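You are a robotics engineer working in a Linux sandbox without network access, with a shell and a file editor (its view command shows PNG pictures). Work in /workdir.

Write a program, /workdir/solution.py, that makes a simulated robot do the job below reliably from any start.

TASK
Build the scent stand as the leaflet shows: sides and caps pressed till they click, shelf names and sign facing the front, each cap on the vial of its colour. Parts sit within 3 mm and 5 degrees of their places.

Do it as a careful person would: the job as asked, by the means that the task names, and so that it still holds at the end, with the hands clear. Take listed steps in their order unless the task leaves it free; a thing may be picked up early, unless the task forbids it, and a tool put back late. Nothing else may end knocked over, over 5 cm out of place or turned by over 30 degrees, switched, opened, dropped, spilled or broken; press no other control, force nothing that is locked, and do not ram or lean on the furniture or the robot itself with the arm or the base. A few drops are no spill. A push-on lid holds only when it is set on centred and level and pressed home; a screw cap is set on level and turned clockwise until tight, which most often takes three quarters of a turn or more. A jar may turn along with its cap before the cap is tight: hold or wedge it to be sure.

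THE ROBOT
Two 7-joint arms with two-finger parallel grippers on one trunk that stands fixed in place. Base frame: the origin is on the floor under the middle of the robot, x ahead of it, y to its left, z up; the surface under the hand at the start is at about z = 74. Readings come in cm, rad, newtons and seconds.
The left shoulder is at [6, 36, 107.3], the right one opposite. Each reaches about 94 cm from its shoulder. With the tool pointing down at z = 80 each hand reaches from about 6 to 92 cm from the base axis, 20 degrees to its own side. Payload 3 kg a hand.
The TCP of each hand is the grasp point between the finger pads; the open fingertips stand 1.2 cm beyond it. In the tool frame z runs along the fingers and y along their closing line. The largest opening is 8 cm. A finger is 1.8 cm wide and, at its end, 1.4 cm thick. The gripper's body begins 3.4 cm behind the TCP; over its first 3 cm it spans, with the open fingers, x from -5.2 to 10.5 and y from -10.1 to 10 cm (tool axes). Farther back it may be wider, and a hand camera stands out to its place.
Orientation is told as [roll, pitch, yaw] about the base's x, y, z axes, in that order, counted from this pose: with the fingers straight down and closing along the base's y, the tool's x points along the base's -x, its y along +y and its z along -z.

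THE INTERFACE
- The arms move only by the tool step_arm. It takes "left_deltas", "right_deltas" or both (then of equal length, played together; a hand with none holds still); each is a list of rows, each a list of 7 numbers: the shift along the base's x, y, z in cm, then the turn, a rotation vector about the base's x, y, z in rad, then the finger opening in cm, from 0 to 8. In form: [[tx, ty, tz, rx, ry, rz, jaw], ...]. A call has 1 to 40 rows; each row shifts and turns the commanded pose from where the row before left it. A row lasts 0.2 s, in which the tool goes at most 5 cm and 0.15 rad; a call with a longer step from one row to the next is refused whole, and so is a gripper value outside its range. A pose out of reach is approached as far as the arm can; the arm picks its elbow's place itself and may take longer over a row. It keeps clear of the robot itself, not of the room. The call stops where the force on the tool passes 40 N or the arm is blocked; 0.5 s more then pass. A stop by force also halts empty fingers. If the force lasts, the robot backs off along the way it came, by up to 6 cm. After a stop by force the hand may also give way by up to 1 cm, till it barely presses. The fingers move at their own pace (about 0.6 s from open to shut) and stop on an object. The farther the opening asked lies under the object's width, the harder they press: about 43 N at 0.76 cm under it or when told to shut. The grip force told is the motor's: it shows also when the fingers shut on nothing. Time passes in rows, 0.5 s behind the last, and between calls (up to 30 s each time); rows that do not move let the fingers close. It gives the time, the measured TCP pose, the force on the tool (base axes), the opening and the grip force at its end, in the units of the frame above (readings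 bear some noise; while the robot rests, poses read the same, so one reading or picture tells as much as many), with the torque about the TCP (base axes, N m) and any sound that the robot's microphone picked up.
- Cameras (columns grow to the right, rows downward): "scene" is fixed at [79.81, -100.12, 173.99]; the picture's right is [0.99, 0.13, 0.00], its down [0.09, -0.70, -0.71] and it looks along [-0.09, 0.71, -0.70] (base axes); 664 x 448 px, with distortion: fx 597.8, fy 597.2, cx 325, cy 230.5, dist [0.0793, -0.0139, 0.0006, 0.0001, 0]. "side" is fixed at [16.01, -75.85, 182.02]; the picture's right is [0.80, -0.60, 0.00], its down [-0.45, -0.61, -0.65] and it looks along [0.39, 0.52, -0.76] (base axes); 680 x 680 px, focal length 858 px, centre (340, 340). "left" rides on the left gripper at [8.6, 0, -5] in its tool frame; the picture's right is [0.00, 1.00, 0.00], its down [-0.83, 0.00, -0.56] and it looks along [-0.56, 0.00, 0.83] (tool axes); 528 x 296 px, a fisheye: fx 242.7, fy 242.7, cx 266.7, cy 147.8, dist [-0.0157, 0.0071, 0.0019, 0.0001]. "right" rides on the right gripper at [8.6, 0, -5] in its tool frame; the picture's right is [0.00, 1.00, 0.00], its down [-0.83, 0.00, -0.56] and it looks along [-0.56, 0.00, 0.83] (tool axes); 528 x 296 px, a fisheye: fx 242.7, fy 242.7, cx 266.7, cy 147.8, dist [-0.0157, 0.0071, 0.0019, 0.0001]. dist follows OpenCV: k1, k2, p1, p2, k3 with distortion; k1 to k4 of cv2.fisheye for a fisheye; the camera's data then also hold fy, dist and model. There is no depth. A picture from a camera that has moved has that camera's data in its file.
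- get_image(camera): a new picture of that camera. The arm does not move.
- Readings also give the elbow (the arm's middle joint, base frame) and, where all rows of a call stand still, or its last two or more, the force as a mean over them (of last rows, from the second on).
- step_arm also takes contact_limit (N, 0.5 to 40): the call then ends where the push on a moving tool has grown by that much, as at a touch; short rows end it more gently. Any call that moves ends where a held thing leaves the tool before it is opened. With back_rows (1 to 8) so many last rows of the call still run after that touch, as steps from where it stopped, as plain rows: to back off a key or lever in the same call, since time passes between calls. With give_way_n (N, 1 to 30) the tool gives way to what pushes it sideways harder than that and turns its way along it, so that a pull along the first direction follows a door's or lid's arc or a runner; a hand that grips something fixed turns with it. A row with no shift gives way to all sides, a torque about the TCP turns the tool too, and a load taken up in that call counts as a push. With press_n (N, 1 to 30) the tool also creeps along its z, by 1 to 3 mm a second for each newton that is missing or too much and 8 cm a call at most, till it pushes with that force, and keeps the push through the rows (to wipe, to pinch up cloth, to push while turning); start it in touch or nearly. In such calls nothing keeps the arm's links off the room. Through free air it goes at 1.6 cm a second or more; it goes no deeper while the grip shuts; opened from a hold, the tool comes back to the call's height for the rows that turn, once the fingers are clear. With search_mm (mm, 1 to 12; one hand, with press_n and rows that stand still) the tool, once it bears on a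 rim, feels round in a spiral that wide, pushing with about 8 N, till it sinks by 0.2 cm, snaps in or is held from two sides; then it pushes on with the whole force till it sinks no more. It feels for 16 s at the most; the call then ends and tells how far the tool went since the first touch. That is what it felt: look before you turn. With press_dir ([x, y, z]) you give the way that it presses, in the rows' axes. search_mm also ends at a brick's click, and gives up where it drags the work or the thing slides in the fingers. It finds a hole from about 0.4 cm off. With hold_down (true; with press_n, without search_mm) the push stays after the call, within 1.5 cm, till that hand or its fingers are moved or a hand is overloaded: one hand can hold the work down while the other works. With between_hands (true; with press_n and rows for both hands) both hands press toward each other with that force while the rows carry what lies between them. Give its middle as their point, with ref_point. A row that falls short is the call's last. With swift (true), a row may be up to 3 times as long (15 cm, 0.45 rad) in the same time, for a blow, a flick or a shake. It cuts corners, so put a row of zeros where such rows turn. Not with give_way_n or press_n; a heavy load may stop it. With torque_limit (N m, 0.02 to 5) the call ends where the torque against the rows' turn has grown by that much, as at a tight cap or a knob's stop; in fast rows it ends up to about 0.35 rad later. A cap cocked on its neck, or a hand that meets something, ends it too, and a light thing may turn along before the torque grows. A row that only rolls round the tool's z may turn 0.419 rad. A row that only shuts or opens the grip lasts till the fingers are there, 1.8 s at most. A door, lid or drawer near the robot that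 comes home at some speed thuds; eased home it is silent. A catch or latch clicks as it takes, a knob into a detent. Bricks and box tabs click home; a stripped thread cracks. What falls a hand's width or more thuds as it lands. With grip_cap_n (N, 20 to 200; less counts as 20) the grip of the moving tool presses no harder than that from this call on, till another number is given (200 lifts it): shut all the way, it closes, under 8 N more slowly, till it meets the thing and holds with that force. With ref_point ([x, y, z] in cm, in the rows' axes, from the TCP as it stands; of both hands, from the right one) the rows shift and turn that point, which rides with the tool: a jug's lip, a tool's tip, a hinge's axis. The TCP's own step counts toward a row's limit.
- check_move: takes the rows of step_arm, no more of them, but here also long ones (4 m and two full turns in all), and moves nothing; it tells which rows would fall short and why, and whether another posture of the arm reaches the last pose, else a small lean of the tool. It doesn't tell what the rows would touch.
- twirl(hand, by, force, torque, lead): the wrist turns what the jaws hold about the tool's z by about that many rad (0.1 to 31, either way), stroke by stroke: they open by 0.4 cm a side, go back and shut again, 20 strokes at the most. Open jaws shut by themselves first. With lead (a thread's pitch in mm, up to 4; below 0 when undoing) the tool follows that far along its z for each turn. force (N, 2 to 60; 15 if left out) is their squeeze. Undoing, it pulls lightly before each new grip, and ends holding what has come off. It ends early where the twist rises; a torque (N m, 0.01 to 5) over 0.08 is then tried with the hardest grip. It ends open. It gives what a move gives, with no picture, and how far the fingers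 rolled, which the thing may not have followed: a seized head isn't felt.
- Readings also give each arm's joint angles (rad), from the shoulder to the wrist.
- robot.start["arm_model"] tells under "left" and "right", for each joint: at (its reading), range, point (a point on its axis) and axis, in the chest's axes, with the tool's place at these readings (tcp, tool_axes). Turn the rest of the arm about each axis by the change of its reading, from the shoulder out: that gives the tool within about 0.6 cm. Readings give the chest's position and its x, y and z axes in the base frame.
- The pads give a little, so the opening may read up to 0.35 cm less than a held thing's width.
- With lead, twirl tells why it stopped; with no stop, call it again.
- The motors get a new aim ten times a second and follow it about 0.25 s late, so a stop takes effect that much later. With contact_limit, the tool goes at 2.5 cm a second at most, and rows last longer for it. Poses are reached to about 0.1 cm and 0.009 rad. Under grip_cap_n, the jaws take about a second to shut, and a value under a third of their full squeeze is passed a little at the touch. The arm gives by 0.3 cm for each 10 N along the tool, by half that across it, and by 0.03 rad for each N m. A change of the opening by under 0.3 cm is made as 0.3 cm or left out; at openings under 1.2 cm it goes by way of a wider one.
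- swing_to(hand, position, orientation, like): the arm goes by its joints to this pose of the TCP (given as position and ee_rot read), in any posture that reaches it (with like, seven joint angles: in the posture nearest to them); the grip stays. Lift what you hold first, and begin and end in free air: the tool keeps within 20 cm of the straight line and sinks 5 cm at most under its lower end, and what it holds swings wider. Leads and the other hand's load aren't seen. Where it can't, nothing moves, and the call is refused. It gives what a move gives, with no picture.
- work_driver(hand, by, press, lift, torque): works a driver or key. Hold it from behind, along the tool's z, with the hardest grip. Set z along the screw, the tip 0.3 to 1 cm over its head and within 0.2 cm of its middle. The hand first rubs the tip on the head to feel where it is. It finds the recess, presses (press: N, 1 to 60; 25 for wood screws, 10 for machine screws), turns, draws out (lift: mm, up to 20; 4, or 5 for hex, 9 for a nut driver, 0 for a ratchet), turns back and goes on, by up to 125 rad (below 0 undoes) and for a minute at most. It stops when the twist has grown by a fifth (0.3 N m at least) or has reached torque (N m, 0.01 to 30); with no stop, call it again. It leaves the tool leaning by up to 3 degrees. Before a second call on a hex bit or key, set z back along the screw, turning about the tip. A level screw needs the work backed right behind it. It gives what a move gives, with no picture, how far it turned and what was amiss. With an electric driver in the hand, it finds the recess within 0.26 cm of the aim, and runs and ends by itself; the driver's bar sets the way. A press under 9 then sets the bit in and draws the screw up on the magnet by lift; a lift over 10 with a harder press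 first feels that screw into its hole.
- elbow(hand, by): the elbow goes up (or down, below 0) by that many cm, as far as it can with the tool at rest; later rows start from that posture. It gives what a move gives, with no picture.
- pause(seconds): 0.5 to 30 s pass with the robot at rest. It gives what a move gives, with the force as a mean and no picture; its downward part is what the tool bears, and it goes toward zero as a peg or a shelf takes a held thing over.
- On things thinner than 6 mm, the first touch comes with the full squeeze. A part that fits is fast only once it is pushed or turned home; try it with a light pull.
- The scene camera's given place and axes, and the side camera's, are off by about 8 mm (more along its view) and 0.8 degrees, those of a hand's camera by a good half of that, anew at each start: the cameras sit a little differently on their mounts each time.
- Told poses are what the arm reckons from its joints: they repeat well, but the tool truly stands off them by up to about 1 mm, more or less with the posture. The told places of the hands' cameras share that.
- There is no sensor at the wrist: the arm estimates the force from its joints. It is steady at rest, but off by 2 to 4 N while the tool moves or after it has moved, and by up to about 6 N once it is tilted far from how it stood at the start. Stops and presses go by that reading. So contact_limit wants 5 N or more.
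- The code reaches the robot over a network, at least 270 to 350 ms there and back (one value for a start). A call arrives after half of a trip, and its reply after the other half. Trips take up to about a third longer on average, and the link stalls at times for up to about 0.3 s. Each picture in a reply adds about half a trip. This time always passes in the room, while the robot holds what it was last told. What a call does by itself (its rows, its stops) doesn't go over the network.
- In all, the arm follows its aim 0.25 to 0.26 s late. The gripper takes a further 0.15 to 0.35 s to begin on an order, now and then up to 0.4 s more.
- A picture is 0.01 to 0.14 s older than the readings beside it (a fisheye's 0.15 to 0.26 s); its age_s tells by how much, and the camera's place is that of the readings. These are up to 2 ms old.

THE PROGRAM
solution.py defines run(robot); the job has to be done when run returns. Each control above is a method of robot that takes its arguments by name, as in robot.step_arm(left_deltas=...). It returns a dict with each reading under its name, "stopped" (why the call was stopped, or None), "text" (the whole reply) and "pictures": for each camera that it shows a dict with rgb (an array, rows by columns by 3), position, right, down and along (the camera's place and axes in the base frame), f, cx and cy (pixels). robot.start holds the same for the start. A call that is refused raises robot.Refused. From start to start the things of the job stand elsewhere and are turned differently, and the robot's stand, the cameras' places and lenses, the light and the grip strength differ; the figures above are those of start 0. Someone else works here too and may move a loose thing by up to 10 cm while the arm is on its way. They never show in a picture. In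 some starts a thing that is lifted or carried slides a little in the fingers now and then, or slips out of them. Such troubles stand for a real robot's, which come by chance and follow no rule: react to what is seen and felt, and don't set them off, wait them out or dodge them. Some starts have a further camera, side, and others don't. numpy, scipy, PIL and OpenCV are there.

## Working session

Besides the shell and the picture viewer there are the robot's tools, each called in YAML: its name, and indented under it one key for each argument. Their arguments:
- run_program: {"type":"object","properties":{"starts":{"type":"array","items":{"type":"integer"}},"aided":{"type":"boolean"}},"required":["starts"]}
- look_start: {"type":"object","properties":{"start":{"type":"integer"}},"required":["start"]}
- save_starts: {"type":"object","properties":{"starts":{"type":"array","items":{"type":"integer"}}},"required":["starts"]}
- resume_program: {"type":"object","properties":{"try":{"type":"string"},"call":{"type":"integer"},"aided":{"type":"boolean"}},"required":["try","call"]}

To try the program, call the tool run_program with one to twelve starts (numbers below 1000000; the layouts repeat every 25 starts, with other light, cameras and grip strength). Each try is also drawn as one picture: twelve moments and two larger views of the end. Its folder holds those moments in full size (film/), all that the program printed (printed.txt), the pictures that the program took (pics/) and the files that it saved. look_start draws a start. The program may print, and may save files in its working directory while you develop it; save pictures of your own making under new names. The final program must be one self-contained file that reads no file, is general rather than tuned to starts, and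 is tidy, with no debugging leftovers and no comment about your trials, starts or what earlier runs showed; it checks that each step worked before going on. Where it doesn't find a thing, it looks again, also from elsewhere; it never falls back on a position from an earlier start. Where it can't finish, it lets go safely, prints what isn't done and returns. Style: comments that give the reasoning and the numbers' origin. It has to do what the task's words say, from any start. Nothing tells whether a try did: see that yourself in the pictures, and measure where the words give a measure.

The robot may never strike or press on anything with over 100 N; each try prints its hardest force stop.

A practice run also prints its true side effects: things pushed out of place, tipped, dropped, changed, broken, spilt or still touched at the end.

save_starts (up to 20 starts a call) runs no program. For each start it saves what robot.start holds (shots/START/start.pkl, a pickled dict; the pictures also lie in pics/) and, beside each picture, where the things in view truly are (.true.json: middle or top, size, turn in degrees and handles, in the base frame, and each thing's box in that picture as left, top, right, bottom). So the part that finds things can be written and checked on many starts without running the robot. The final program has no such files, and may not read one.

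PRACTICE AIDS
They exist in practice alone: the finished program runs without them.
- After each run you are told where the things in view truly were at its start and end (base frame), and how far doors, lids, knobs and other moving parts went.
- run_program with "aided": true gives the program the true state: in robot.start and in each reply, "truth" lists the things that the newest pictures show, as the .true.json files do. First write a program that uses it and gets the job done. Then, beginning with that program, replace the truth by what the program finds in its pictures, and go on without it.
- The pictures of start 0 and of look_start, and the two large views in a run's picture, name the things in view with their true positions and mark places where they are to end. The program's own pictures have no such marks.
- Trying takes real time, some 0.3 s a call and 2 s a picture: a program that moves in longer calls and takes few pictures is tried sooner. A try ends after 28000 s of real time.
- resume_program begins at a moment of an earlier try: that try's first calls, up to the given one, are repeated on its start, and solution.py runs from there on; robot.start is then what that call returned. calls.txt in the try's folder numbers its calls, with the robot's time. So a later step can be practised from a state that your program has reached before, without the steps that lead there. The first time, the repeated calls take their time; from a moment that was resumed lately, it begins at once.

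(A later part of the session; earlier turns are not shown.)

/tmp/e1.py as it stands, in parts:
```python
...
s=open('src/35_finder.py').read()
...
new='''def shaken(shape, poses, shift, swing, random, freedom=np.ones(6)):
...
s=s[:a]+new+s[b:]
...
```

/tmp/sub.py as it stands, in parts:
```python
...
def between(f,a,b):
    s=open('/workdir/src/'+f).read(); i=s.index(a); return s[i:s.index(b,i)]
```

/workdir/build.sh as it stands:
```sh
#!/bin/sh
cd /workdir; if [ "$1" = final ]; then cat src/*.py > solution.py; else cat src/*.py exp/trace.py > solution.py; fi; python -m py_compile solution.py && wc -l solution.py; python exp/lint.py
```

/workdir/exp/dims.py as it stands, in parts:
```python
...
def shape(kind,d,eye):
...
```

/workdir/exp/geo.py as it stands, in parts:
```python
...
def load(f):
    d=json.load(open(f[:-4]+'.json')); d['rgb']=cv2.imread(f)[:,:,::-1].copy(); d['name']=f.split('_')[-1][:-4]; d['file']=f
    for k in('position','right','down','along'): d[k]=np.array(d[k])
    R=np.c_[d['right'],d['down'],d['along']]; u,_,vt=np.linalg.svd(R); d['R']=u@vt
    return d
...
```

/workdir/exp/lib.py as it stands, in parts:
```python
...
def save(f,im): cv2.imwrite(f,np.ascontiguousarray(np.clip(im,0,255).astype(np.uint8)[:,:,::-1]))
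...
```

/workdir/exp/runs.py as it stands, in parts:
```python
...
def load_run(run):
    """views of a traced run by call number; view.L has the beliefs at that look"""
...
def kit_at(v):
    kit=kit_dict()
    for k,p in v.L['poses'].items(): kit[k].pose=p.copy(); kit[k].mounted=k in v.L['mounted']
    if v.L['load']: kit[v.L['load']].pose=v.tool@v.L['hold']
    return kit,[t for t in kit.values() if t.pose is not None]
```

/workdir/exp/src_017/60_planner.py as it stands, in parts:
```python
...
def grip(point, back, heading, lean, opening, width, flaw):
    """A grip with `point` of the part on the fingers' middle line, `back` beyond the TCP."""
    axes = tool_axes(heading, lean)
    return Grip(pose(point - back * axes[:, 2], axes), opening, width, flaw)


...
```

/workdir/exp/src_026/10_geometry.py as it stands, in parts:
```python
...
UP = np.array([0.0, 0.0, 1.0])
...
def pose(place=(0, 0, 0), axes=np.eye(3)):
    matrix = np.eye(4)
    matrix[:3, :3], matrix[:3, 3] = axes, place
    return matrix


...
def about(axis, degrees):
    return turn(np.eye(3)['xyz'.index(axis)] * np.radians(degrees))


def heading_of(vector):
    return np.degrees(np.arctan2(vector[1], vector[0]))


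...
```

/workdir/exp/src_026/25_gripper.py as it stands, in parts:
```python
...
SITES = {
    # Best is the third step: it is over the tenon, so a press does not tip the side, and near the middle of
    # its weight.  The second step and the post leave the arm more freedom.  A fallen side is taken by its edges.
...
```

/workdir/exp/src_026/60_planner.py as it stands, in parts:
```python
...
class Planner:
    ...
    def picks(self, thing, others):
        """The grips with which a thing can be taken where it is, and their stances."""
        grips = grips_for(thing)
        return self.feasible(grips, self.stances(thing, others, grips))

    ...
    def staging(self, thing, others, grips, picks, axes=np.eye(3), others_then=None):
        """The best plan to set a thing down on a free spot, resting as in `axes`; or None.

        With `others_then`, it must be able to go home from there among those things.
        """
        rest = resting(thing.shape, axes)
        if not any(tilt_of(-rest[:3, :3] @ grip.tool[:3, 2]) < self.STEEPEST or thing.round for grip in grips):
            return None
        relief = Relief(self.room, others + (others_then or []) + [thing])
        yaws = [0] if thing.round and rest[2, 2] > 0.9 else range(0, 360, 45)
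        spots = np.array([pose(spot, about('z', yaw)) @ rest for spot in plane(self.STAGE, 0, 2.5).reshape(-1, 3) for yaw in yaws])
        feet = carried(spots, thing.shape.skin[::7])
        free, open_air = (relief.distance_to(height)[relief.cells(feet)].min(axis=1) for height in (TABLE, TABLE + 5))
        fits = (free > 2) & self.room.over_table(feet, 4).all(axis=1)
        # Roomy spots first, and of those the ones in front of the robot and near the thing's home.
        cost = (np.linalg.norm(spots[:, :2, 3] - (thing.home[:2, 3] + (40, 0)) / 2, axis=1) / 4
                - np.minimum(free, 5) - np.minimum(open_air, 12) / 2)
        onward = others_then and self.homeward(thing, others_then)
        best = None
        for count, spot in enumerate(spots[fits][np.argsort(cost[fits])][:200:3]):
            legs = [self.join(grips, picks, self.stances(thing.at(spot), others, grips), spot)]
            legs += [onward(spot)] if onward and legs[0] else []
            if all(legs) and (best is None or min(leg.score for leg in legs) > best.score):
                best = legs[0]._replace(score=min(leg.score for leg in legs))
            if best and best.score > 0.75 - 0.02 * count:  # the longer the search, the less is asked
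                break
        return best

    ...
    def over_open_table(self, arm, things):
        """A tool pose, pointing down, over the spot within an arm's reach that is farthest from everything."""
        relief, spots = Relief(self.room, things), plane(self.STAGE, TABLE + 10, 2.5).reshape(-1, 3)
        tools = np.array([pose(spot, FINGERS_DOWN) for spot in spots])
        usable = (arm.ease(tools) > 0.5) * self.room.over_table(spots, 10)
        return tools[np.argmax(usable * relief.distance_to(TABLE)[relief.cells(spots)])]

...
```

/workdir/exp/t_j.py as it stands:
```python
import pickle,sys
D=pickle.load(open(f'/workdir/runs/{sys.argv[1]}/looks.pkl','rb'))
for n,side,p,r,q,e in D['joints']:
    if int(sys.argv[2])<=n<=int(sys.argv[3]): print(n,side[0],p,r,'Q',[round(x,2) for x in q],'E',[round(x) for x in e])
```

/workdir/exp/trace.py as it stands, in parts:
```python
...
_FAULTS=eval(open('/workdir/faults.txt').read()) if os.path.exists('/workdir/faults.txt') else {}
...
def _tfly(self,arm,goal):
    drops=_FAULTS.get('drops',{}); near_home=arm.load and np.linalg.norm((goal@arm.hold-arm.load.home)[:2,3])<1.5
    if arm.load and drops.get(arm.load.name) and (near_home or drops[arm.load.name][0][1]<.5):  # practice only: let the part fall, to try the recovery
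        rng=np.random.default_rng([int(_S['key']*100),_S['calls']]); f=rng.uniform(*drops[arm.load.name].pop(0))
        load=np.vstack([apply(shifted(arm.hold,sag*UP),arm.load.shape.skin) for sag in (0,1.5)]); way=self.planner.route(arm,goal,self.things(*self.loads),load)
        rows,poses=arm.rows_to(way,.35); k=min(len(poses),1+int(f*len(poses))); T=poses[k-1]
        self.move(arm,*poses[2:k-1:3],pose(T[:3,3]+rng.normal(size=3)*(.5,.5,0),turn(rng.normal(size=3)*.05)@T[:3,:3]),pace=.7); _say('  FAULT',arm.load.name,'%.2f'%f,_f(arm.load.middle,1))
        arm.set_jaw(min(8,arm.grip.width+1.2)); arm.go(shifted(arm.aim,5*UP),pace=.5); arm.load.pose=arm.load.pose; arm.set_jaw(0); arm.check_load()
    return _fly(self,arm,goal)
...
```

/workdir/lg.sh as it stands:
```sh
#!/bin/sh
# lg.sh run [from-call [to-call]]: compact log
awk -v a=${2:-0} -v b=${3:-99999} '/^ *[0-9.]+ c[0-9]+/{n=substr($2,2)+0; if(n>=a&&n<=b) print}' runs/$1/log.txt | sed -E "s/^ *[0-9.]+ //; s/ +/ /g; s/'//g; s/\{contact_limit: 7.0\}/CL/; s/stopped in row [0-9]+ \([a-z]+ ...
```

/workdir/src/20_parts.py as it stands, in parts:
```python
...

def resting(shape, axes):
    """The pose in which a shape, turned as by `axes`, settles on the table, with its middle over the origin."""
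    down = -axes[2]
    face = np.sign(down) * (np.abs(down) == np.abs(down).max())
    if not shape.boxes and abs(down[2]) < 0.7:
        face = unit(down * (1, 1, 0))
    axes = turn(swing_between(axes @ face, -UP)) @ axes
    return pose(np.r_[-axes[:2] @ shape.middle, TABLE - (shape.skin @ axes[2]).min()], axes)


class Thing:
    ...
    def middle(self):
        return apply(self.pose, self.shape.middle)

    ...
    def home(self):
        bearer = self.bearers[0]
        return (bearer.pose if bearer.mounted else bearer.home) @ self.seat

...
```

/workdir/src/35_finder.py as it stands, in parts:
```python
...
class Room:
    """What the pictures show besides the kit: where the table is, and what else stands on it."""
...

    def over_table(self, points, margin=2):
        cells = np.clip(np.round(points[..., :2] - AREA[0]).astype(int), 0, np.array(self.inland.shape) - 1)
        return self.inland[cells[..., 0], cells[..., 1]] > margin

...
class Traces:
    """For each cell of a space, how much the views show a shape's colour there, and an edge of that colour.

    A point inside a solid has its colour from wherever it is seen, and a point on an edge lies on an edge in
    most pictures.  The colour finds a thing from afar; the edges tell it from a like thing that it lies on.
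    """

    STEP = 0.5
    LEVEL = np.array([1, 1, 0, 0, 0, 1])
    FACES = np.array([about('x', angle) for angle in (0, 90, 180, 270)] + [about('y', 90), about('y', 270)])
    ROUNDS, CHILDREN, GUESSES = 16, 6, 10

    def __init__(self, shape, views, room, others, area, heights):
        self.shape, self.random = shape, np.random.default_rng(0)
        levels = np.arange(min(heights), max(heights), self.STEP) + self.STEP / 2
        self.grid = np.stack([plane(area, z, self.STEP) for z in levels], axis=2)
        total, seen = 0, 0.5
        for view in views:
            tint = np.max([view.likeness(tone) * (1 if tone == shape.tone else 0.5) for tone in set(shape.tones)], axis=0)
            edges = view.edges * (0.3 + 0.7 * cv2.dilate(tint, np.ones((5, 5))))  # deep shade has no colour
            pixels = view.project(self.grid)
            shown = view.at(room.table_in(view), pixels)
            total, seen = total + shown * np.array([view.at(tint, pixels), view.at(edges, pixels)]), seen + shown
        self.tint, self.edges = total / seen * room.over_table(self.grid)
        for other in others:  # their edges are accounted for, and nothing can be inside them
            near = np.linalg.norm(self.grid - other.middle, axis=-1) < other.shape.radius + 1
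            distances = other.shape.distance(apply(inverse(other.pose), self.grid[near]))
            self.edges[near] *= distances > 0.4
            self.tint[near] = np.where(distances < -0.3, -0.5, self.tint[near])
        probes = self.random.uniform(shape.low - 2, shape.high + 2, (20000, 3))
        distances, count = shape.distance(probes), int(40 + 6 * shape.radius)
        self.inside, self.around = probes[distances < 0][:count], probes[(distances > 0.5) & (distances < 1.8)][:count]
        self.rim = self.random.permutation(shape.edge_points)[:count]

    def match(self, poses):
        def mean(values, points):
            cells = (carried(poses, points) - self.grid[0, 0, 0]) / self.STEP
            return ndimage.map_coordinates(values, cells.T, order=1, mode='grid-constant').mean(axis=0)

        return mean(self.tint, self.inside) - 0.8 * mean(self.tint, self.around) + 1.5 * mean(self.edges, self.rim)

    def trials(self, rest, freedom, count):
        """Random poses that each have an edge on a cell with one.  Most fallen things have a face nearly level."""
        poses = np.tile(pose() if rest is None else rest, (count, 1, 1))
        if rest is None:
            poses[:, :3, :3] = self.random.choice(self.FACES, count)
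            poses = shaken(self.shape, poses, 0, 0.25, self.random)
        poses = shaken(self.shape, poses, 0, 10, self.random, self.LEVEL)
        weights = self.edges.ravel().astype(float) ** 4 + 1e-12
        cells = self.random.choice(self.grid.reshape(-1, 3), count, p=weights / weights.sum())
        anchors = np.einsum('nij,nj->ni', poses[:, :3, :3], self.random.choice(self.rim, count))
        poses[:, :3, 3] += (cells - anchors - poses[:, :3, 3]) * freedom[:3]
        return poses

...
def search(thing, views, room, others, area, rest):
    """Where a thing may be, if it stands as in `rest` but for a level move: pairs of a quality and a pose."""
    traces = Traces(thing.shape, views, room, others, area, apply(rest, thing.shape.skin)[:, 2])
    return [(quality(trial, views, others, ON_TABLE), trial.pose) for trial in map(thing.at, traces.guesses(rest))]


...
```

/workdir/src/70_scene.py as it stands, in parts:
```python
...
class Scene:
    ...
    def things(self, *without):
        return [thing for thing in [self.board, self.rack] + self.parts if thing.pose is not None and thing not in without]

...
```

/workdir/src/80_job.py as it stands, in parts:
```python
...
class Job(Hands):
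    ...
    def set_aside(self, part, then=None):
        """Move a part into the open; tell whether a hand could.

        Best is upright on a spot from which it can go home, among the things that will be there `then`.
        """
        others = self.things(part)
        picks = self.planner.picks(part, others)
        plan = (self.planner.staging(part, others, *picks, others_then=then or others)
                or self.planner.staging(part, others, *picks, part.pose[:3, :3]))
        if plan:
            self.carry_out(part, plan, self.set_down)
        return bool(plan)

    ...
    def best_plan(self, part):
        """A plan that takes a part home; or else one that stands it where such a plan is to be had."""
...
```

```bash
cd /workdir && cat > ev.sh <<'E'
#!/bin/sh
# ev.sh RUN_startN [from [to]]: events only
W=400 ./lg.sh $1 ${2:-0} ${3:-99999} | grep -E 'FAULT|!!|search|thud|^c[0-9]+ (take|set_down|insert|push_home|hand_over|clear_around|drag)' | sed -E 's/ views.*//; s/grip//' | cut -c1-${W:-110}
E
chmod +x ev.sh; for s in 63 59; do echo == $s; ./ev.sh 027_start$s 60| head -34; done; echo == 10; ./ev.sh 027_start10 | head -50
```

```text
== 63
c67 set_down right .80 h-0 l-10 > h90 l-10 [0 .0 3.6][45 -12 74]
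c74 take left side left 1.00 h6 l5 > h1 l5 [0 7.8 12.4][68 9 76]
c82 insert left 1.00 h6 l5 > h1 l5 [0 7.8 12.4][68 9 76]
c83 FAULT left side .03 [59.0 35.0 86.1]
c87 !! insert the left side slipped out of the fingers
c98 search left side .63 [58.9 42.4 82.5] up[.1 0 1.0]
c105 search left side .62 [58.9 42.4 82.4] up[.1 0 1.0]
c105 search right side .71 [58.7 38.8 82.5] up[.5 -.1 .9]
c112 search right side .73 [58.7 38.8 82.5] up[.5 -.1 .9]
c112 take right side left .67 h-85 l-22 > h0 l-50 [.6 7.8 11.0][52 8 75]
c119 set_down left .67 h-85 l-22 > h0 l-50 [.6 7.8 11.0][52 8 75]
c120 FAULT right side .08 [59.3 39.3 88.6]
c124 !! set_down the right side slipped out of the fingers
c135 search right side .71 [58.4 39.7 83.1] up[.4 0 .9]
c143 search right side .73 [58.4 39.7 83.0] up[.4 0 .9]
c143 clear_around left side
c143 !! clear_around no hand can get at the left side
c154 search left side .76 [59.0 42.4 82.5] up[.2 0 1.0]
c160 search left side .72 [58.9 42.4 82.5] up[.2 0 1.0]
c160 clear_around left side
c160 take brown shelf left 1.00 h86 l-4 > h-0 l-4 [0 .1 2.2][52 8 74]
c167 set_down left 1.00 h86 l-4 > h-0 l-4 [0 .1 2.2][52 8 74]
c175 clear_around left side
c175 !! clear_around no hand can get at the left side
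c186 search left side .76 [58.9 42.4 82.4] up[.2 0 1.0]
c192 search left side .72 [58.9 42.4 82.4] up[.2 0 1.0]
c192 clear_around left side
c192 !! clear_around no hand can get at the left side
c203 search left side .77 [58.9 42.4 82.5] up[.2 0 1.0]
c209 search left side .72 [58.9 42.4 82.5] up[.1 0 1.0]
c209 clear_around left side
c209 !! clear_around no hand can get at the left side
c220 search left side .76 [58.9 42.4 82.5] up[.2 0 1.0]
c226 search left side .73 [58.9 42.4 82.4] up[.2 0 1.0]
== 59
c60 insert left 1.00 h2 l0 > h-3 l-0 [0 7.8 12.4][62 6 76]
c61 FAULT left side .11 [69.4 33.1 88.9]
c65 !! insert the left side slipped out of the fingers
c76 search left side .71 [68.7 33.8 83.6] up[0 0 1.0]
c82 search left side .70 [68.7 33.8 83.5] up[0 .0 1.0]
c82 take left side left 1.00 h-180 l-15 > h177 l-15 [0 7.8 12.4][62 6 76]
c90 insert left 1.00 h-180 l-15 > h177 l-15 [0 7.8 12.4][62 6 76]
c101 push_home left side
c110 take right side left .75 h2 l30 > h-3 l30 [0 2.7 6.8][61 -11 76]
c118 insert left .75 h2 l30 > h-3 l30 [0 2.7 6.8][61 -11 76]
c119 FAULT right side .08 [70.1 37.9 89.9]
c123 !! insert the right side slipped out of the fingers
c136 search right side .83 [89.9 36.8 82.7] up[0 -1.0 0]
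c142 search right side .76 [89.8 36.9 82.7] up[0 -1.0 0]
c142 clear_around right side
c142 !! clear_around no hand can get at the right side
c153 search right side .79 [89.8 36.9 82.7] up[0 -1.0 0]
c159 search right side .77 [89.8 37.0 82.7] up[0 -1.0 0]
c159 clear_around right side
c159 !! clear_around no hand can get at the right side
c170 search right side .77 [89.8 36.9 82.7] up[0 -1.0 0]
c176 search right side .79 [89.8 36.9 82.7] up[0 -1.0 0]
c176 clear_around right side
c176 !! clear_around no hand can get at the right side
c187 search right side .78 [89.8 36.9 82.7] up[0 -1.0 0]
c193 search right side .78 [89.8 36.9 82.7] up[0 -1.0 0]
c193 clear_around right side
c193 !! clear_around no hand can get at the right side
c204 search right side .78 [89.8 36.9 82.7] up[0 -1.0 0]
c210 search right side .80 [89.9 36.9 82.7] up[0 -1.0 0]
c210 clear_around right side
c210 !! clear_around no hand can get at the right side
c221 search right side .78 [89.8 36.9 82.7] up[0 -1.0 0]
c227 search right side .77 [89.9 36.9 82.7] up[0 -1.0 0]
== 10
c22 search red vial .45 [72.3 -40.4 76.9] up[0 0 1.0]
c36 take pink shelf right .65 h3 l20 > h180 l20 [0 -.3 2.4][42 -2 74]
c43 !! take the fingers missed the pink shelf
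c56 search pink shelf .87 [88.1 -13.4 74.9] up[0 .0 1.0]
c63 search pink shelf .90 [88.0 -13.4 74.9] up[0 .0 1.0]
c63 take pink shelf right .07 h4 l20 > h180 l20 [0 -.3 2.4][42 -2 74]
c70 set_down right .07 h4 l20 > h180 l20 [0 -.3 2.4][42 -2 74]
c78 take left side left 1.00 h-37 l5 > h-5 l5 [0 7.8 12.4][68 0 76]
c86 insert left 1.00 h-37 l5 > h-5 l5 [0 7.8 12.4][68 0 76]
c87 FAULT left side .13 [68.5 25.2 87.8]
c91 !! insert the left side slipped out of the fingers
c102 search left side .58 [64.5 16.5 76.4] up[-1.0 0 0]
c110 search left side .64 [64.5 16.5 76.4] up[-1.0 0 .0]
c110 take left side left .67 h-120 l20 > h-77 l48 [-1.0 7.8 10.1][47 5 111]
c118 hand_over left .67 h-120 l20 > h-77 l48 [-1.0 7.8 10.1][47 5 111]
c126 set_down right .80 h164 l10 > h45 l-20 [0 7.7 12.7][42 22 75]
c129 r [37.07 16.98 95.64] F [-.7 -1.3 1.6] open 0 heard: thud, thud
c130 !! set_down the left side slipped out of the fingers
c141 search left side .25 [64.7 32.5 83.0] up[0 -1.0 0]
c147 search left side .20 [69.2 30.9 81.9] up[0 0 1.0]
c169 search left side .26 [79.8 -61.5 74.6] up[1.0 0 0]
c176 search left side .15 [80.0 -61.2 74.6] up[1.0 0 0]
c183 search left side .20 [71.5 33.2 83.3] up[.1 0 1.0]
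c183 !! seek the left side is not to be found
c195 search left side .34 [75.9 33.5 81.4] up[.7 .1 .7]
c201 search left side .21 [74.4 31.4 83.6] up[.1 .4 .9]
c207 search left side .22 [72.0 33.0 83.5] up[-.1 -.1 1.0]
c213 search left side .22 [70.4 27.6 81.9] up[0 0 1.0]
c235 search left side .30 [79.9 -61.3 74.6] up[1.0 0 0]
c242 search left side .16 [79.9 -62.2 74.6] up[1.0 0 0]
c249 search left side .21 [71.0 32.7 84.0] up[-.2 0 1.0]
c257 search left side .26 [74.8 31.0 75.5] up[-1.0 -.1 0]
c257 !! seek the left side is not to be found
c269 search left side .29 [75.7 31.5 82.6] up[.7 .1 .7]
c275 search left side .20 [66.8 34.3 81.9] up[0 0 1.0]
c281 search left side .18 [72.4 32.1 81.9] up[0 0 1.0]
c287 search left side .23 [72.0 33.3 83.1] up[.1 .1 1.0]
c309 search left side .27 [72.6 32.1 81.9] up[0 0 1.0]
c315 search left side .18 [71.8 31.8 84.0] up[.2 -1.0 0]
c322 search left side .16 [69.1 -64.6 74.6] up[-1.0 0 0]
c331 search left side .20 [69.2 32.0 82.9] up[0 0 1.0]
c331 !! seek the left side is not to be found
c343 search left side .26 [64.2 27.2 82.7] up[0 -1.0 0]
c351 search left side .20 [71.3 28.9 84.0] up[0 -.1 1.0]
c357 search left side .21 [71.3 26.7 76.8] up[1.0 -.1 .2]
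c363 search left side .31 [70.5 30.8 84.2] up[-.1 0 1.0]
c363 clear_around left side
c363 take brown shelf left 1.00 h-88 l4 > h180 l4 [0 .1 2.2][50 -5 74]
c371 set_down left 1.00 h-88 l4 > h180 l4 [0 .1 2.2][50 -5 74]
c379 clear_around left side
```

```bash
cd /workdir && W=200 ./lg.sh 027_start10 110 131 | grep -v relax; python exp/t_j.py 027_start10 118 131 | cut -c1-170; sed -n 127,130p runs/027_start10/calls.txt | cut -c1-300; ls runs/027_start10/film
```

```text
c110 search left side .64 [64.5 16.5 76.4] up[-1.0 0 .0] views [100, 102, 104, 107, 110]
c110 checks cream shelf .71/.15, brown shelf .34/.14, right side .82/.13, rack .78/.13
c110 take left side left .67 h-120 l20 > h-77 l48 grip[-1.0 7.8 10.1][47 5 111]
c112 l {hand: left, by: np.float64(32.662420302237244)} [69.59 9.76 83.62] F [-1.8 1.1 .3] open 3.14 
c113 fit 113 left side [.09 .05 .08] [0 .0 -.1] s.84/.84 n82
c115 l CL [69.59 9.81 77.47] F [-.1 -2.0 .9] open 3.14 
c116 l [69.61 9.81 77.48] F [-.3 -1.5 .7] open 1.74 
c118 held 118 left side [0 0 .00] [0 0 0] s.95
c118 hand_over left .67 h-120 l20 > h-77 l48 grip[-1.0 7.8 10.1][47 5 111]
c120 held 120 left side [0 0 .00] [0 0 0] s.88
c123 r CL [59.16 -2.58 115.06] F [1.3 -.4 -1.0] open 2.52 
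c124 r [59.18 -2.62 115.01] F [1.7 -2.6 -1.9] open 1.2 
c125 l [58.45 -.25 114.59] F [-.2 .7 -.9] open 3.14 
c126 put_away 
c126 set_down right .80 h164 l10 > h45 l-20 grip[0 7.7 12.7][42 22 75]
c128 r [37.07 16.98 95.65] F [-.8 -1.5 1.4] open 0 stopped in row 20 (right hand): the held thing left the tool
c129 r [37.07 16.98 95.64] F [-.7 -1.3 1.6] open 0 heard: thud, thud
c130 r [37.08 16.98 95.65] F [-.8 -1.3 1.5] open 0 
c130 !! set_down the left side slipped out of the fingers
c130 recover
119 l [58.49, -0.23, 114.64] [-0.592, -0.845, -0.881] Q [0.1, 0.09, 0.33, 1.97, 1.12, 1.0, -1.34] E [16, 32, 138]
121 r [59.62, -30.45, 121.21] [-0.904, -0.173, 3.068] Q [-0.38, -0.01, 0.17, 1.85, 0.87, 1.6, -3.3] E [14, -38, 139]
122 r [59.31, -5.75, 117.41] [-0.904, -0.173, 3.07] Q [-0.1, 0.03, 0.41, 1.94, 0.99, 1.14, -3.11] E [15, -34, 139]
123 r [59.16, -2.58, 115.06] [-0.904, -0.173, 3.07] Q [-0.06, 0.08, 0.45, 1.95, 1.0, 1.05, -3.11] E [16, -33, 138]
124 r [59.18, -2.62, 115.01] [-0.903, -0.171, 3.07] Q [-0.06, 0.08, 0.45, 1.95, 1.0, 1.04, -3.11] E [16, -33, 138]
125 l [58.45, -0.25, 114.59] [-0.593, -0.847, -0.883] Q [0.1, 0.09, 0.33, 1.97, 1.12, 1.0, -1.35] E [16, 32, 138]
126 l [58.83, 28.17, 120.06] [-0.593, -0.847, -0.881] Q [-0.18, -0.04, 0.01, 1.94, 0.95, 1.56, -1.51] E [13, 37, 139]
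127 l [57.97, 68.02, 111.97] [-0.005, 0.004, -0.002] Q [-0.34, 0.17, -0.23, 1.73, 0.04, 1.25, -0.58] E [18, 42, 137]
128 r [37.07, 16.98, 95.65] [-0.004, 0.346, 0.787] Q [0.72, 0.54, 0.36, 1.59, -0.09, 1.37, 0.31] E [21, -19, 130]
129 r [37.07, 16.98, 95.64] [-0.004, 0.346, 0.787] Q [0.72, 0.54, 0.36, 1.59, -0.09, 1.37, 0.31] E [21, -19, 130]
130 r [37.08, 16.98, 95.65] [-0.004, 0.346, 0.787] Q [0.72, 0.54, 0.36, 1.59, -0.09, 1.37, 0.31] E [21, -19, 130]
131 r [58.09, -67.99, 111.93] [0.002, 0.003, 0.0] Q [-0.15, 0.18, -0.43, 1.73, 0.08, 1.25, -0.6] E [18, -41, 137]
127 424.6 s step_arm
128 429.4 s step_arm
129 430.4 s step_arm
130 431.4 s step_arm
00_0s.png
01_91s.png
02_164s.png
03_305s.png
04_488s.png
05_826s.png
06_1150s.png
07_1521s.png
08_1914s.png
09_2415s.png
10_3038s.png
11_3591s.png
```

```bash
cd /workdir && python - <<'E'
import pickle,glob,numpy as np
for f in sorted(glob.glob('runs/027*/looks.pkl')):
    D=pickle.load(open(f,'rb')); I=D['inland']; xs=np.where(I[:,66]>0)[0]+18; ys=np.where(I[40]>0)[0]-66; print(f,xs.min(),xs.max(),ys.min(),ys.max())
E
python - <<'E'
from PIL import Image
a=[Image.open('/workdir/runs/027_start10/film/%s.png'%n) for n in('03_305s','04_488s')]
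print(a[0].size); c=Image.new('RGB',(a[0].width*2,a[0].height)); [c.paste(x,(k*x.width,0)) for k,x in enumerate(a)]; c.save('/workdir/v/c.png')
E
```

```text
runs/027_start10/looks.pkl 32 104 -66 53
runs/027_start16/looks.pkl 22 104 -66 63
runs/027_start4/looks.pkl 23 104 -66 66
runs/027_start59/looks.pkl 22 104 -66 58
runs/027_start63/looks.pkl 32 104 -66 62
runs/027_start7/looks.pkl 23 104 -66 53
(640, 400)
```

View /workdir/v/c.png

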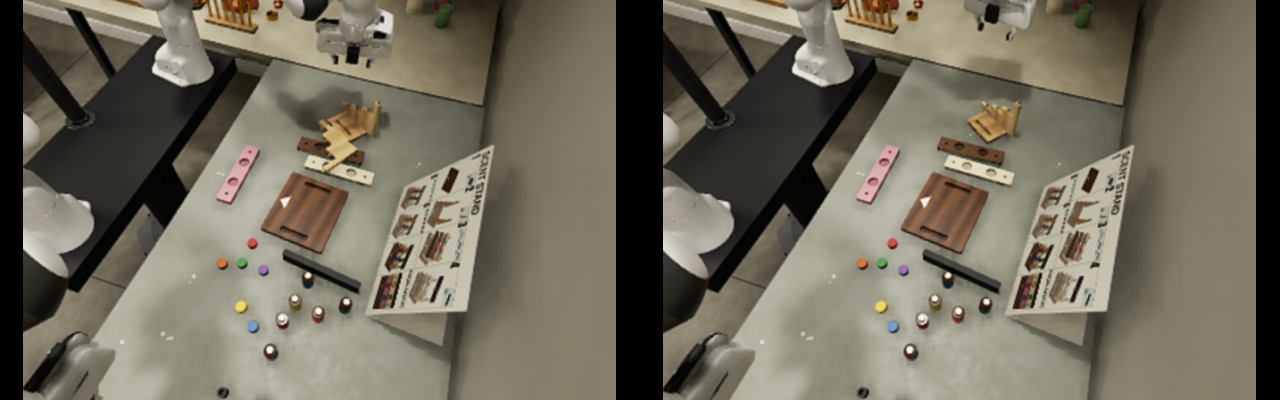

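```bash
cd /workdir && cat > exp/stuck.py <<'E'
from exp.runs import *
def job_at(run,n):
    """a Job with the beliefs at look n"""
    arms,V,D=load_run(run); v=V[n]; kit,things=kit_at(v)
    j=Job.__new__(Job); j.arms=[arms['right'],arms['left']]; j.board=kit['board']; j.rack=kit['rack']; j.parts=[t for k,t in kit.items() if k not in('board','rack')]
    j.room=Room([x for k,x in V.items() if k<23]); j.room.clutter=D['clutter']; j.planner=Planner(j.arms,j.room); return j,kit,V
def hl(T): return 'h%.0f l%.0f'%(heading_of(np.cross(T[:3,1],UP)),np.degrees(np.arcsin(np.clip(-T[2,0],-1,1))))
def show(p): return p and '%s %.2f %s > %s grip%s goal%s'%(p.arm.side,p.score,hl(p.pick),hl(p.place),p.grip.tool[:3,3].round(1),p.goal[:3,3].round())
if __name__=='__main__':
    j,kit,V=job_at(sys.argv[1],int(sys.argv[2]))
    for name in sys.argv[3:]:
        t=kit[name]
        if t.pose is None: t.pose=[v for k,v in V.items() if k<int(sys.argv[2]) and name in v.L['poses']][-1].L['poses'][name]
    for name in sys.argv[3:]:
        t=kit[name]; others=j.things(t); grips,st=j.planner.picks(t,others); print(name,t.middle.round(1),t.pose[:3,:3].round(2).tolist(),len(grips))
        for k in np.argsort(-st.scores.max(axis=0))[:5] if grips else []: a=st.scores[:,k].argmax(); print('  ',j.arms[a].side,'%.2f'%st.scores[a,k],hl(st.tools[a,k]),grips[k].tool[:3,3].round(1),st.tools[a,k][:3,3].round(1))
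        print('  as it lies',show(j.planner.staging(t,others,grips,st,t.pose[:3,:3])) if grips else None)
        p,f=j.best_plan(t); print('  best',show(p),f.__name__)
E
python -m exp.stuck 027_start59 159 "right side"; python -m exp.stuck 027_start63 192 "left side" "right side"; python -m exp.t_crop 027_start63 59 40 80 13 v/c.png 180 182 184 186 188 192
```

```text
right side [89.8 36.9 82.7] [[0.01, -0.0, 1.0], [-1.0, 0.0, 0.01], [-0.0, -1.0, -0.0]] 0
  as it lies None
  best None set_down
left side [58.9 42.4 82.4] [[0.09, 1.0, -0.01], [-0.98, 0.09, 0.15], [0.15, 0.0, 0.99]] 0
  as it lies None
  best None set_down
right side [58.4 39.7 83. ] [[0.09, 0.99, -0.04], [-0.93, 0.1, 0.36], [0.36, 0.0, 0.93]] 3
   left 0.33 h-84 l-44 [ 1.   7.8 11. ] [66.1 41.1 87.2]
   left 0.33 h-84 l-49 [ 1.   7.8 10.9] [66.1 41.  87.1]
   left 0.33 h-84 l-54 [ 1.1  7.8 10.8] [66.1 40.9 87.1]
  as it lies None
  best None set_down
```

View /workdir/v/c.png

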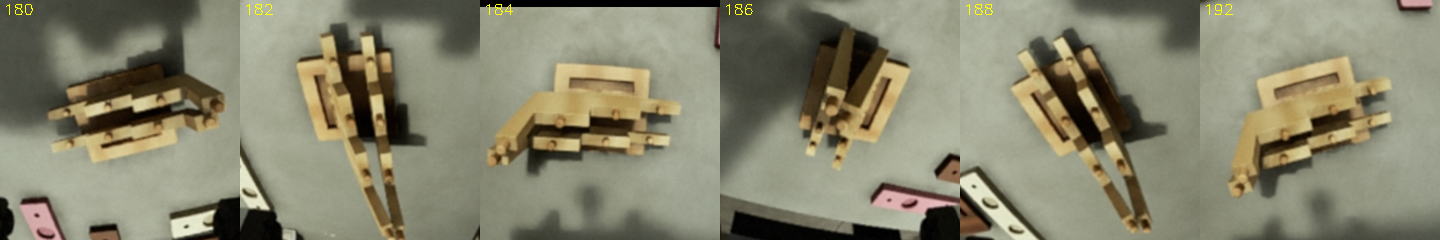

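```bash
cd /workdir && cat > exp/t_slips.py <<'E'
import glob,re,collections
takes=collections.Counter(); out=[]
for f in sorted(glob.glob('runs/0[12][0-9]_start*/log.txt')):
    if int(f[5:8])<18: continue
    txt=open(f).read()
    if 'FAULT' in txt: continue
    t0=0; ev=[]
    for l in txt.split('\n'):
        m=re.match(r' *([\d.]+) c(\d+) (.*)',l)
        if not m: continue
        t=float(m[1]); r=m[3]
        if r.startswith('take '): takes[r.split()[2] if r.split()[1]!='sign' else 'sign']+=1; t0=None
        if r.startswith('   held') and t0 is None: t0=t
        if r.startswith('!!') and re.search('slipped|slid|shifted',r): ev.append('%s:%s:%s@%s'%(r.split()[1][:3],re.search(r'the (\w+ )?(side|shelf|sign|vial|cap)',r)[2],re.search('slipped|slid|shifted',r)[0],'%.0f'%(t-t0) if t0 else '-'))
    if ev: print(f[5:].split('/')[0].replace('_start','.'),*ev)
print(takes)
E
python exp/t_slips.py
```

```text
019.1 tak:vial:slipped@-
019.8 tak:shelf:slipped@-
019.9 tak:shelf:slipped@-
022.1 set:shelf:slipped@5 set:shelf:slipped@6
022.12 set:side:slipped@7 ins:shelf:slipped@5 ins:shelf:slipped@5 ins:vial:shifted@6 ins:cap:slipped@4
022.13 set:shelf:slipped@10 tak:shelf:slipped@- ins:shelf:slipped@4 ins:sign:slipped@4
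022.15 set:sign:slipped@5 tak:side:slid@6 tak:side:slid@6 ins:sign:slipped@5
022.16 tak:sign:slid@6
022.18 tak:shelf:slipped@- ins:cap:slipped@6 ins:cap:slipped@6
022.4 ins:cap:slipped@6
022.7 tak:sign:slipped@- tak:shelf:slid@6 tak:shelf:slipped@-
024.28 tak:sign:slid@6 ins:sign:slipped@4 ins:vial:slipped@4
024.30 tak:shelf:slipped@- han:cap:slipped@5
024.33 ins:vial:slipped@4
024.48 ins:shelf:slipped@4 tak:sign:slipped@- tak:cap:slipped@-
024.49 ins:vial:slipped@4
025.52 set:shelf:slipped@8
025.54 ins:side:slipped@6 ins:side:slipped@4
025.58 tak:side:slid@6
025.59 ins:side:slipped@4
025.60 ins:shelf:slipped@5
025.63 set:shelf:slipped@8
Counter({'vial': 242, 'cap': 235, 'shelf': 189, 'side': 98, 'sign': 73})
```

```bash
cd /workdir && python - <<'E'
from exp.sub import *
sub('25_gripper.py',between('25_gripper.py',"    # Best is the third step","    'shelf':"),
'''    # Best is the third step: it is over the tenon, so a press does not tip the side, and near the middle of its weight.
    # The second step and the post leave the arm more freedom.  A fallen side is taken by an edge or a corner.
    'side': [((0, 2.7, 6.8), 'x', 1.2, (0,), 0), ((0, -2.4, 3.8), 'x', 1.2, (0,), 0.45), ((0, 7.8, 12.4), 'x', 1.2, (0,), 0.7),
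             ((0, -2.4, 1.925), 'z', 5.85, (0.8, 1.1), 0.8), ((0, 7.8, 10.5), 'y', 1.8, (0.8, 1.1), 0.9),
             ((0, -7.6, 0.925), 'z', 1.85, (0.8, 1.1), 1.2)] + [((0, y, 0.9), 'x', 1.2, (0,), 1.0) for y in (-7.5, 0, 7.5)],
''')
sub('60_planner.py','''        fits = (free > 2) & self.room.over_table(feet, 4).all(axis=1)
        # Roomy spots first, and of those the ones in front of the robot and near the thing's home.
        cost = (np.linalg.norm(spots[:, :2, 3] - (thing.home[:2, 3] + (40, 0)) / 2, axis=1) / 4
                - np.minimum(free, 5) - np.minimum(open_air, 12) / 2)
''','''        inland = self.room.from_edge(feet).min(axis=1)
        fits = (free > 2) & (inland > 4)
        # Roomy spots first; then those from which it can't topple off the table, in front of the robot and near its home.
        cost = (np.linalg.norm(spots[:, :2, 3] - (thing.home[:2, 3] + (40, 0)) / 2, axis=1) / 4 - np.minimum(free, 5)
                - np.minimum(open_air, 12) / 2 - np.minimum(inland, 2 * thing.shape.high[2]) / 2)
''')
sub('60_planner.py','self.room.over_table(spots, 10)','(self.room.from_edge(spots) > 10)')
sub('35_finder.py','''    def over_table(self, points, margin=2):
''','''    def from_edge(self, points):
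        """How far inside the table's edge points lie."""
''')
sub('35_finder.py','cells[..., 1]] > margin','cells[..., 1]]')
sub('35_finder.py','room.over_table(self.grid)','(room.from_edge(self.grid) > 2)')
sub('35_finder.py','''    FACES = np.array([about('x', angle) for angle in (0, 90, 180, 270)] + [about('y', 90), about('y', 270)])
''','')
sub('35_finder.py','self.FACES','FACES')
sub('20_parts.py','''def resting(shape, axes):''','''# The turns that bring each face of a box down.
FACES = np.array([about('x', angle) for angle in (0, 90, 180, 270)] + [about('y', 90), about('y', 270)])


def resting(shape, axes):''')
sub('80_job.py','''        plan = (self.planner.staging(part, others, *picks, others_then=then or others)
                or self.planner.staging(part, others, *picks, part.pose[:3, :3]))
        if plan:''','''        plan = self.planner.staging(part, others, *picks, others_then=then or others)
        for axes in [part.pose[:3, :3], *FACES]:
            plan = plan or self.planner.staging(part, others, *picks, axes)
        if plan:''')
E
grep -n over_table src/*.py exp/trace.py; cat >> exp/stuck.py <<'E'
        j.carry_out=lambda part,plan,f: print('  aside',show(plan),plan.goal[2,:3].round(1)); t0=time.time(); j.set_aside(t); print('  %.0fs'%(time.time()-t0))
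E
python -m exp.stuck 027_start59 159 "right side"; python -m exp.stuck 027_start63 192 "left side" "right side"; cat exp/t_prep.py
```

```text
right side [89.8 36.9 82.7] [[0.01, -0.0, 1.0], [-1.0, 0.0, 0.01], [-0.0, -1.0, -0.0]] 96
   left 1.00 h0 l20 [ 0.  -7.5  0.9] [83.8 36.9 90.2]
   left 1.00 h-180 l-20 [ 0.  -7.5  0.9] [83.8 36.9 90.2]
   left 1.00 h-180 l-5 [ 0.  -7.5  0.9] [83.8 36.9 90.2]
   left 1.00 h0 l5 [ 0.  -7.5  0.9] [83.8 36.9 90.2]
   left 1.00 h-180 l-10 [ 0.  -7.5  0.9] [83.8 36.9 90.2]
  as it lies left 1.00 h-180 l-5 > h-90 l-5 grip[ 0.  -7.5  0.9] goal[48. -7. 83.]
  best left 1.00 h0 l15 > h-96 l43 grip[ 0.  -7.5  0.9] goal[ 49.   6. 111.] hand_over
  aside left 1.00 h-180 l-5 > h-90 l-5 grip[ 0.  -7.5  0.9] goal[48. -7. 83.] [-0. -1. -0.]
  0s
left side [58.9 42.4 82.4] [[0.09, 1.0, -0.01], [-0.98, 0.09, 0.15], [0.15, 0.0, 0.99]] 0
  as it lies None
  best None set_down
  0s
right side [58.4 39.7 83. ] [[0.09, 0.99, -0.04], [-0.93, 0.1, 0.36], [0.36, 0.0, 0.93]] 3
   left 0.33 h-84 l-44 [ 1.   7.8 11. ] [66.1 41.1 87.2]
   left 0.33 h-84 l-49 [ 1.   7.8 10.9] [66.1 41.  87.1]
   left 0.33 h-84 l-54 [ 1.1  7.8 10.8] [66.1 40.9 87.1]
  as it lies None
  best None set_down
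  aside left 0.33 h-84 l-54 > h-45 l15 grip[ 1.1  7.8 10.8] goal[ 47. -42.  75.] [ 1.  0. -0.]
  1s
"""replays the planning of a whole job on the real survey of a run"""
from exp.runs import *
def job_of(run):
    arms,V,D=load_run(run); sv=[v for n,v in V.items() if n<23]; near=[v for n,v in V.items() if 23<=n<=36]
    first=V[min(n for n in V if n>36)]; kit,things=kit_at(first); room=Room(sv); room.carve(sv,things); room.carve(near,things)
    j=Job.__new__(Job); j.arms=[arms['right'],arms['left']]; j.board=kit['board']; j.rack=kit['rack']; j.parts=list(kit.values())[2:]; j.room=room; j.planner=Planner(j.arms,room); j.subject=None
    return j
def lean(T): return np.degrees(np.arcsin(np.clip(-T[2,0],-1,1)))
def n(t): return t.name[:2]+t.kind[:3]
if __name__=='__main__':
  for run in sys.argv[1:]:
    j=job_of(run); out=[]; t0=time.time()
    def take(t,p): j.cur=t
    def set_down(p): out.append('%s aside %.2f l%.0f f%.1f'%(n(j.cur),p.score,lean(p.pick),p.grip.flaw)); j.cur.pose=p.goal
    def drag(t,p): out.append('DRAG %s %s %.2f l%.0f'%(n(t),(p.goal-t.pose)[:2,3].round(1),p.score,lean(p.pick))); t.pose=p.goal
    def insert(p):
        if p.score<.5: out.append('%s %.2f'%(n(j.cur),p.score))
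        j.cur.pose=j.cur.home; j.cur.mounted=True
    j.take,j.set_down,j.drag,j.insert=take,set_down,drag,insert; j.hand_over=lambda p:(out.append('HANDOVER'),insert(p))
    try:
        for t in j.parts: j.make_room(t)
        out.append('//')
        for k in range(40):
            if j.undone: j.advance()
    except Trouble as e: out.append('TROUBLE %s'%e)
    print(run[:3]+'/'+run.split('start')[1],*out,'left %d'%len(j.undone) if j.undone else '','%.0fs'%(time.time()-t0),sep=' | ',flush=True)
```

```bash
cd /workdir && export OMP_NUM_THREADS=1 OPENBLAS_NUM_THREADS=1; (python -m exp.t_prep $(ls runs | grep '^024_start') > v/o0.txt 2>&1 & python -m exp.t_prep $(ls runs | grep '^025_start') > v/o1.txt 2>&1; wait); cat v/o0.txt v/o1.txt | sed -E 's/ aside//g; s/ f0\.[0-9]//g; s/ l-?[0-9]+//g; s/ \| / /g' | cut -c1-150
python - <<'E'
s=open('exp/trace.py').read()
s=s.replace("""    drops=_FAULTS.get('drops',{});""","""    if 'random' in _FAULTS and 'drops' not in _FAULTS:
        r=np.random.default_rng([int(_S['key']*100),_FAULTS.get('seed',0)]); _FAULTS['drops']={p.name:[(0,.3)]*int(r.random()<_FAULTS['random'].get(p.kind,0)) for p in self.parts}
    drops=_FAULTS.get('drops',{});""")
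open('exp/trace.py','w').write(s)
E
echo "{'random':{'side':.5,'shelf':.5,'sign':.7,'vial':.4,'cap':.35},'seed':1}" > faults.txt; ./build.sh
```

```text
024/25 pishe 0.69 // risid 1.00 crshe 0.80 sisig 0.44  25s
024/28 pishe 0.66 f1.5 sisig 0.86 // crshe 0.60  27s
024/30 pishe 1.00 orvia 0.60 // lesid 0.42 crshe 0.90 sisig 0.60  32s
024/31 // pishe 0.80 f1.2  30s
024/33 pishe 0.76 f1.5 sisig 0.80 // crshe 0.80  28s
024/36 pishe 0.80 // crshe 0.76 f1.2  27s
024/44 pishe 0.74 sisig 0.80 // orvia 0.40  25s
024/45 pishe 0.32 f1.5 //  26s
024/46 sisig 0.80 // pishe 0.60 f1.5  29s
024/47 pishe 0.80 sisig 1.00 // grvia 0.42  25s
024/48 pishe 0.60 sisig 0.94 // crshe 0.40 grvia 0.37  26s
024/49 pishe 0.62 sisig 1.00 // crshe 0.97  29s
025/51 pishe 0.56 f1.5 sisig 0.80 // crshe 0.64  26s
025/52 DRAG pishe [-2.5  4.3] 0.20 pishe 0.80 f1.5 sisig 0.80 orvia 0.82 // lesid 1.00  27s
025/53 pishe 0.64 f1.5 sisig 0.83 // crshe 0.80  27s
025/54 //  26s
025/57 pishe 0.60 sisig 1.00 // crshe 0.80  27s
025/58 pishe 0.77 f1.5 sisig 0.80 // crshe 0.80  28s
025/59 pishe 1.00 // crshe 1.00 sisig 0.60  30s
025/60 pishe 0.68 //  24s
025/62 // lesid 0.83 risid 1.00  25s
025/63 DRAG pishe [-2.6  1.5] 0.13 pishe 0.34 sisig 0.80 // risid 1.00 crshe 0.40  28s
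025/64 pishe 1.00 // crshe 0.80 sisig 0.40  26s
025/65 pishe 0.80 sisig 0.92 // risid 0.80 crshe 0.80 f1.2  25s
2397 solution.py
UNDEFINED {'choice', 'permutation', 'gumbel', 'uniform', 'default_rng'}
long lines [465, 1043, 1254, 1468, 1528]
```

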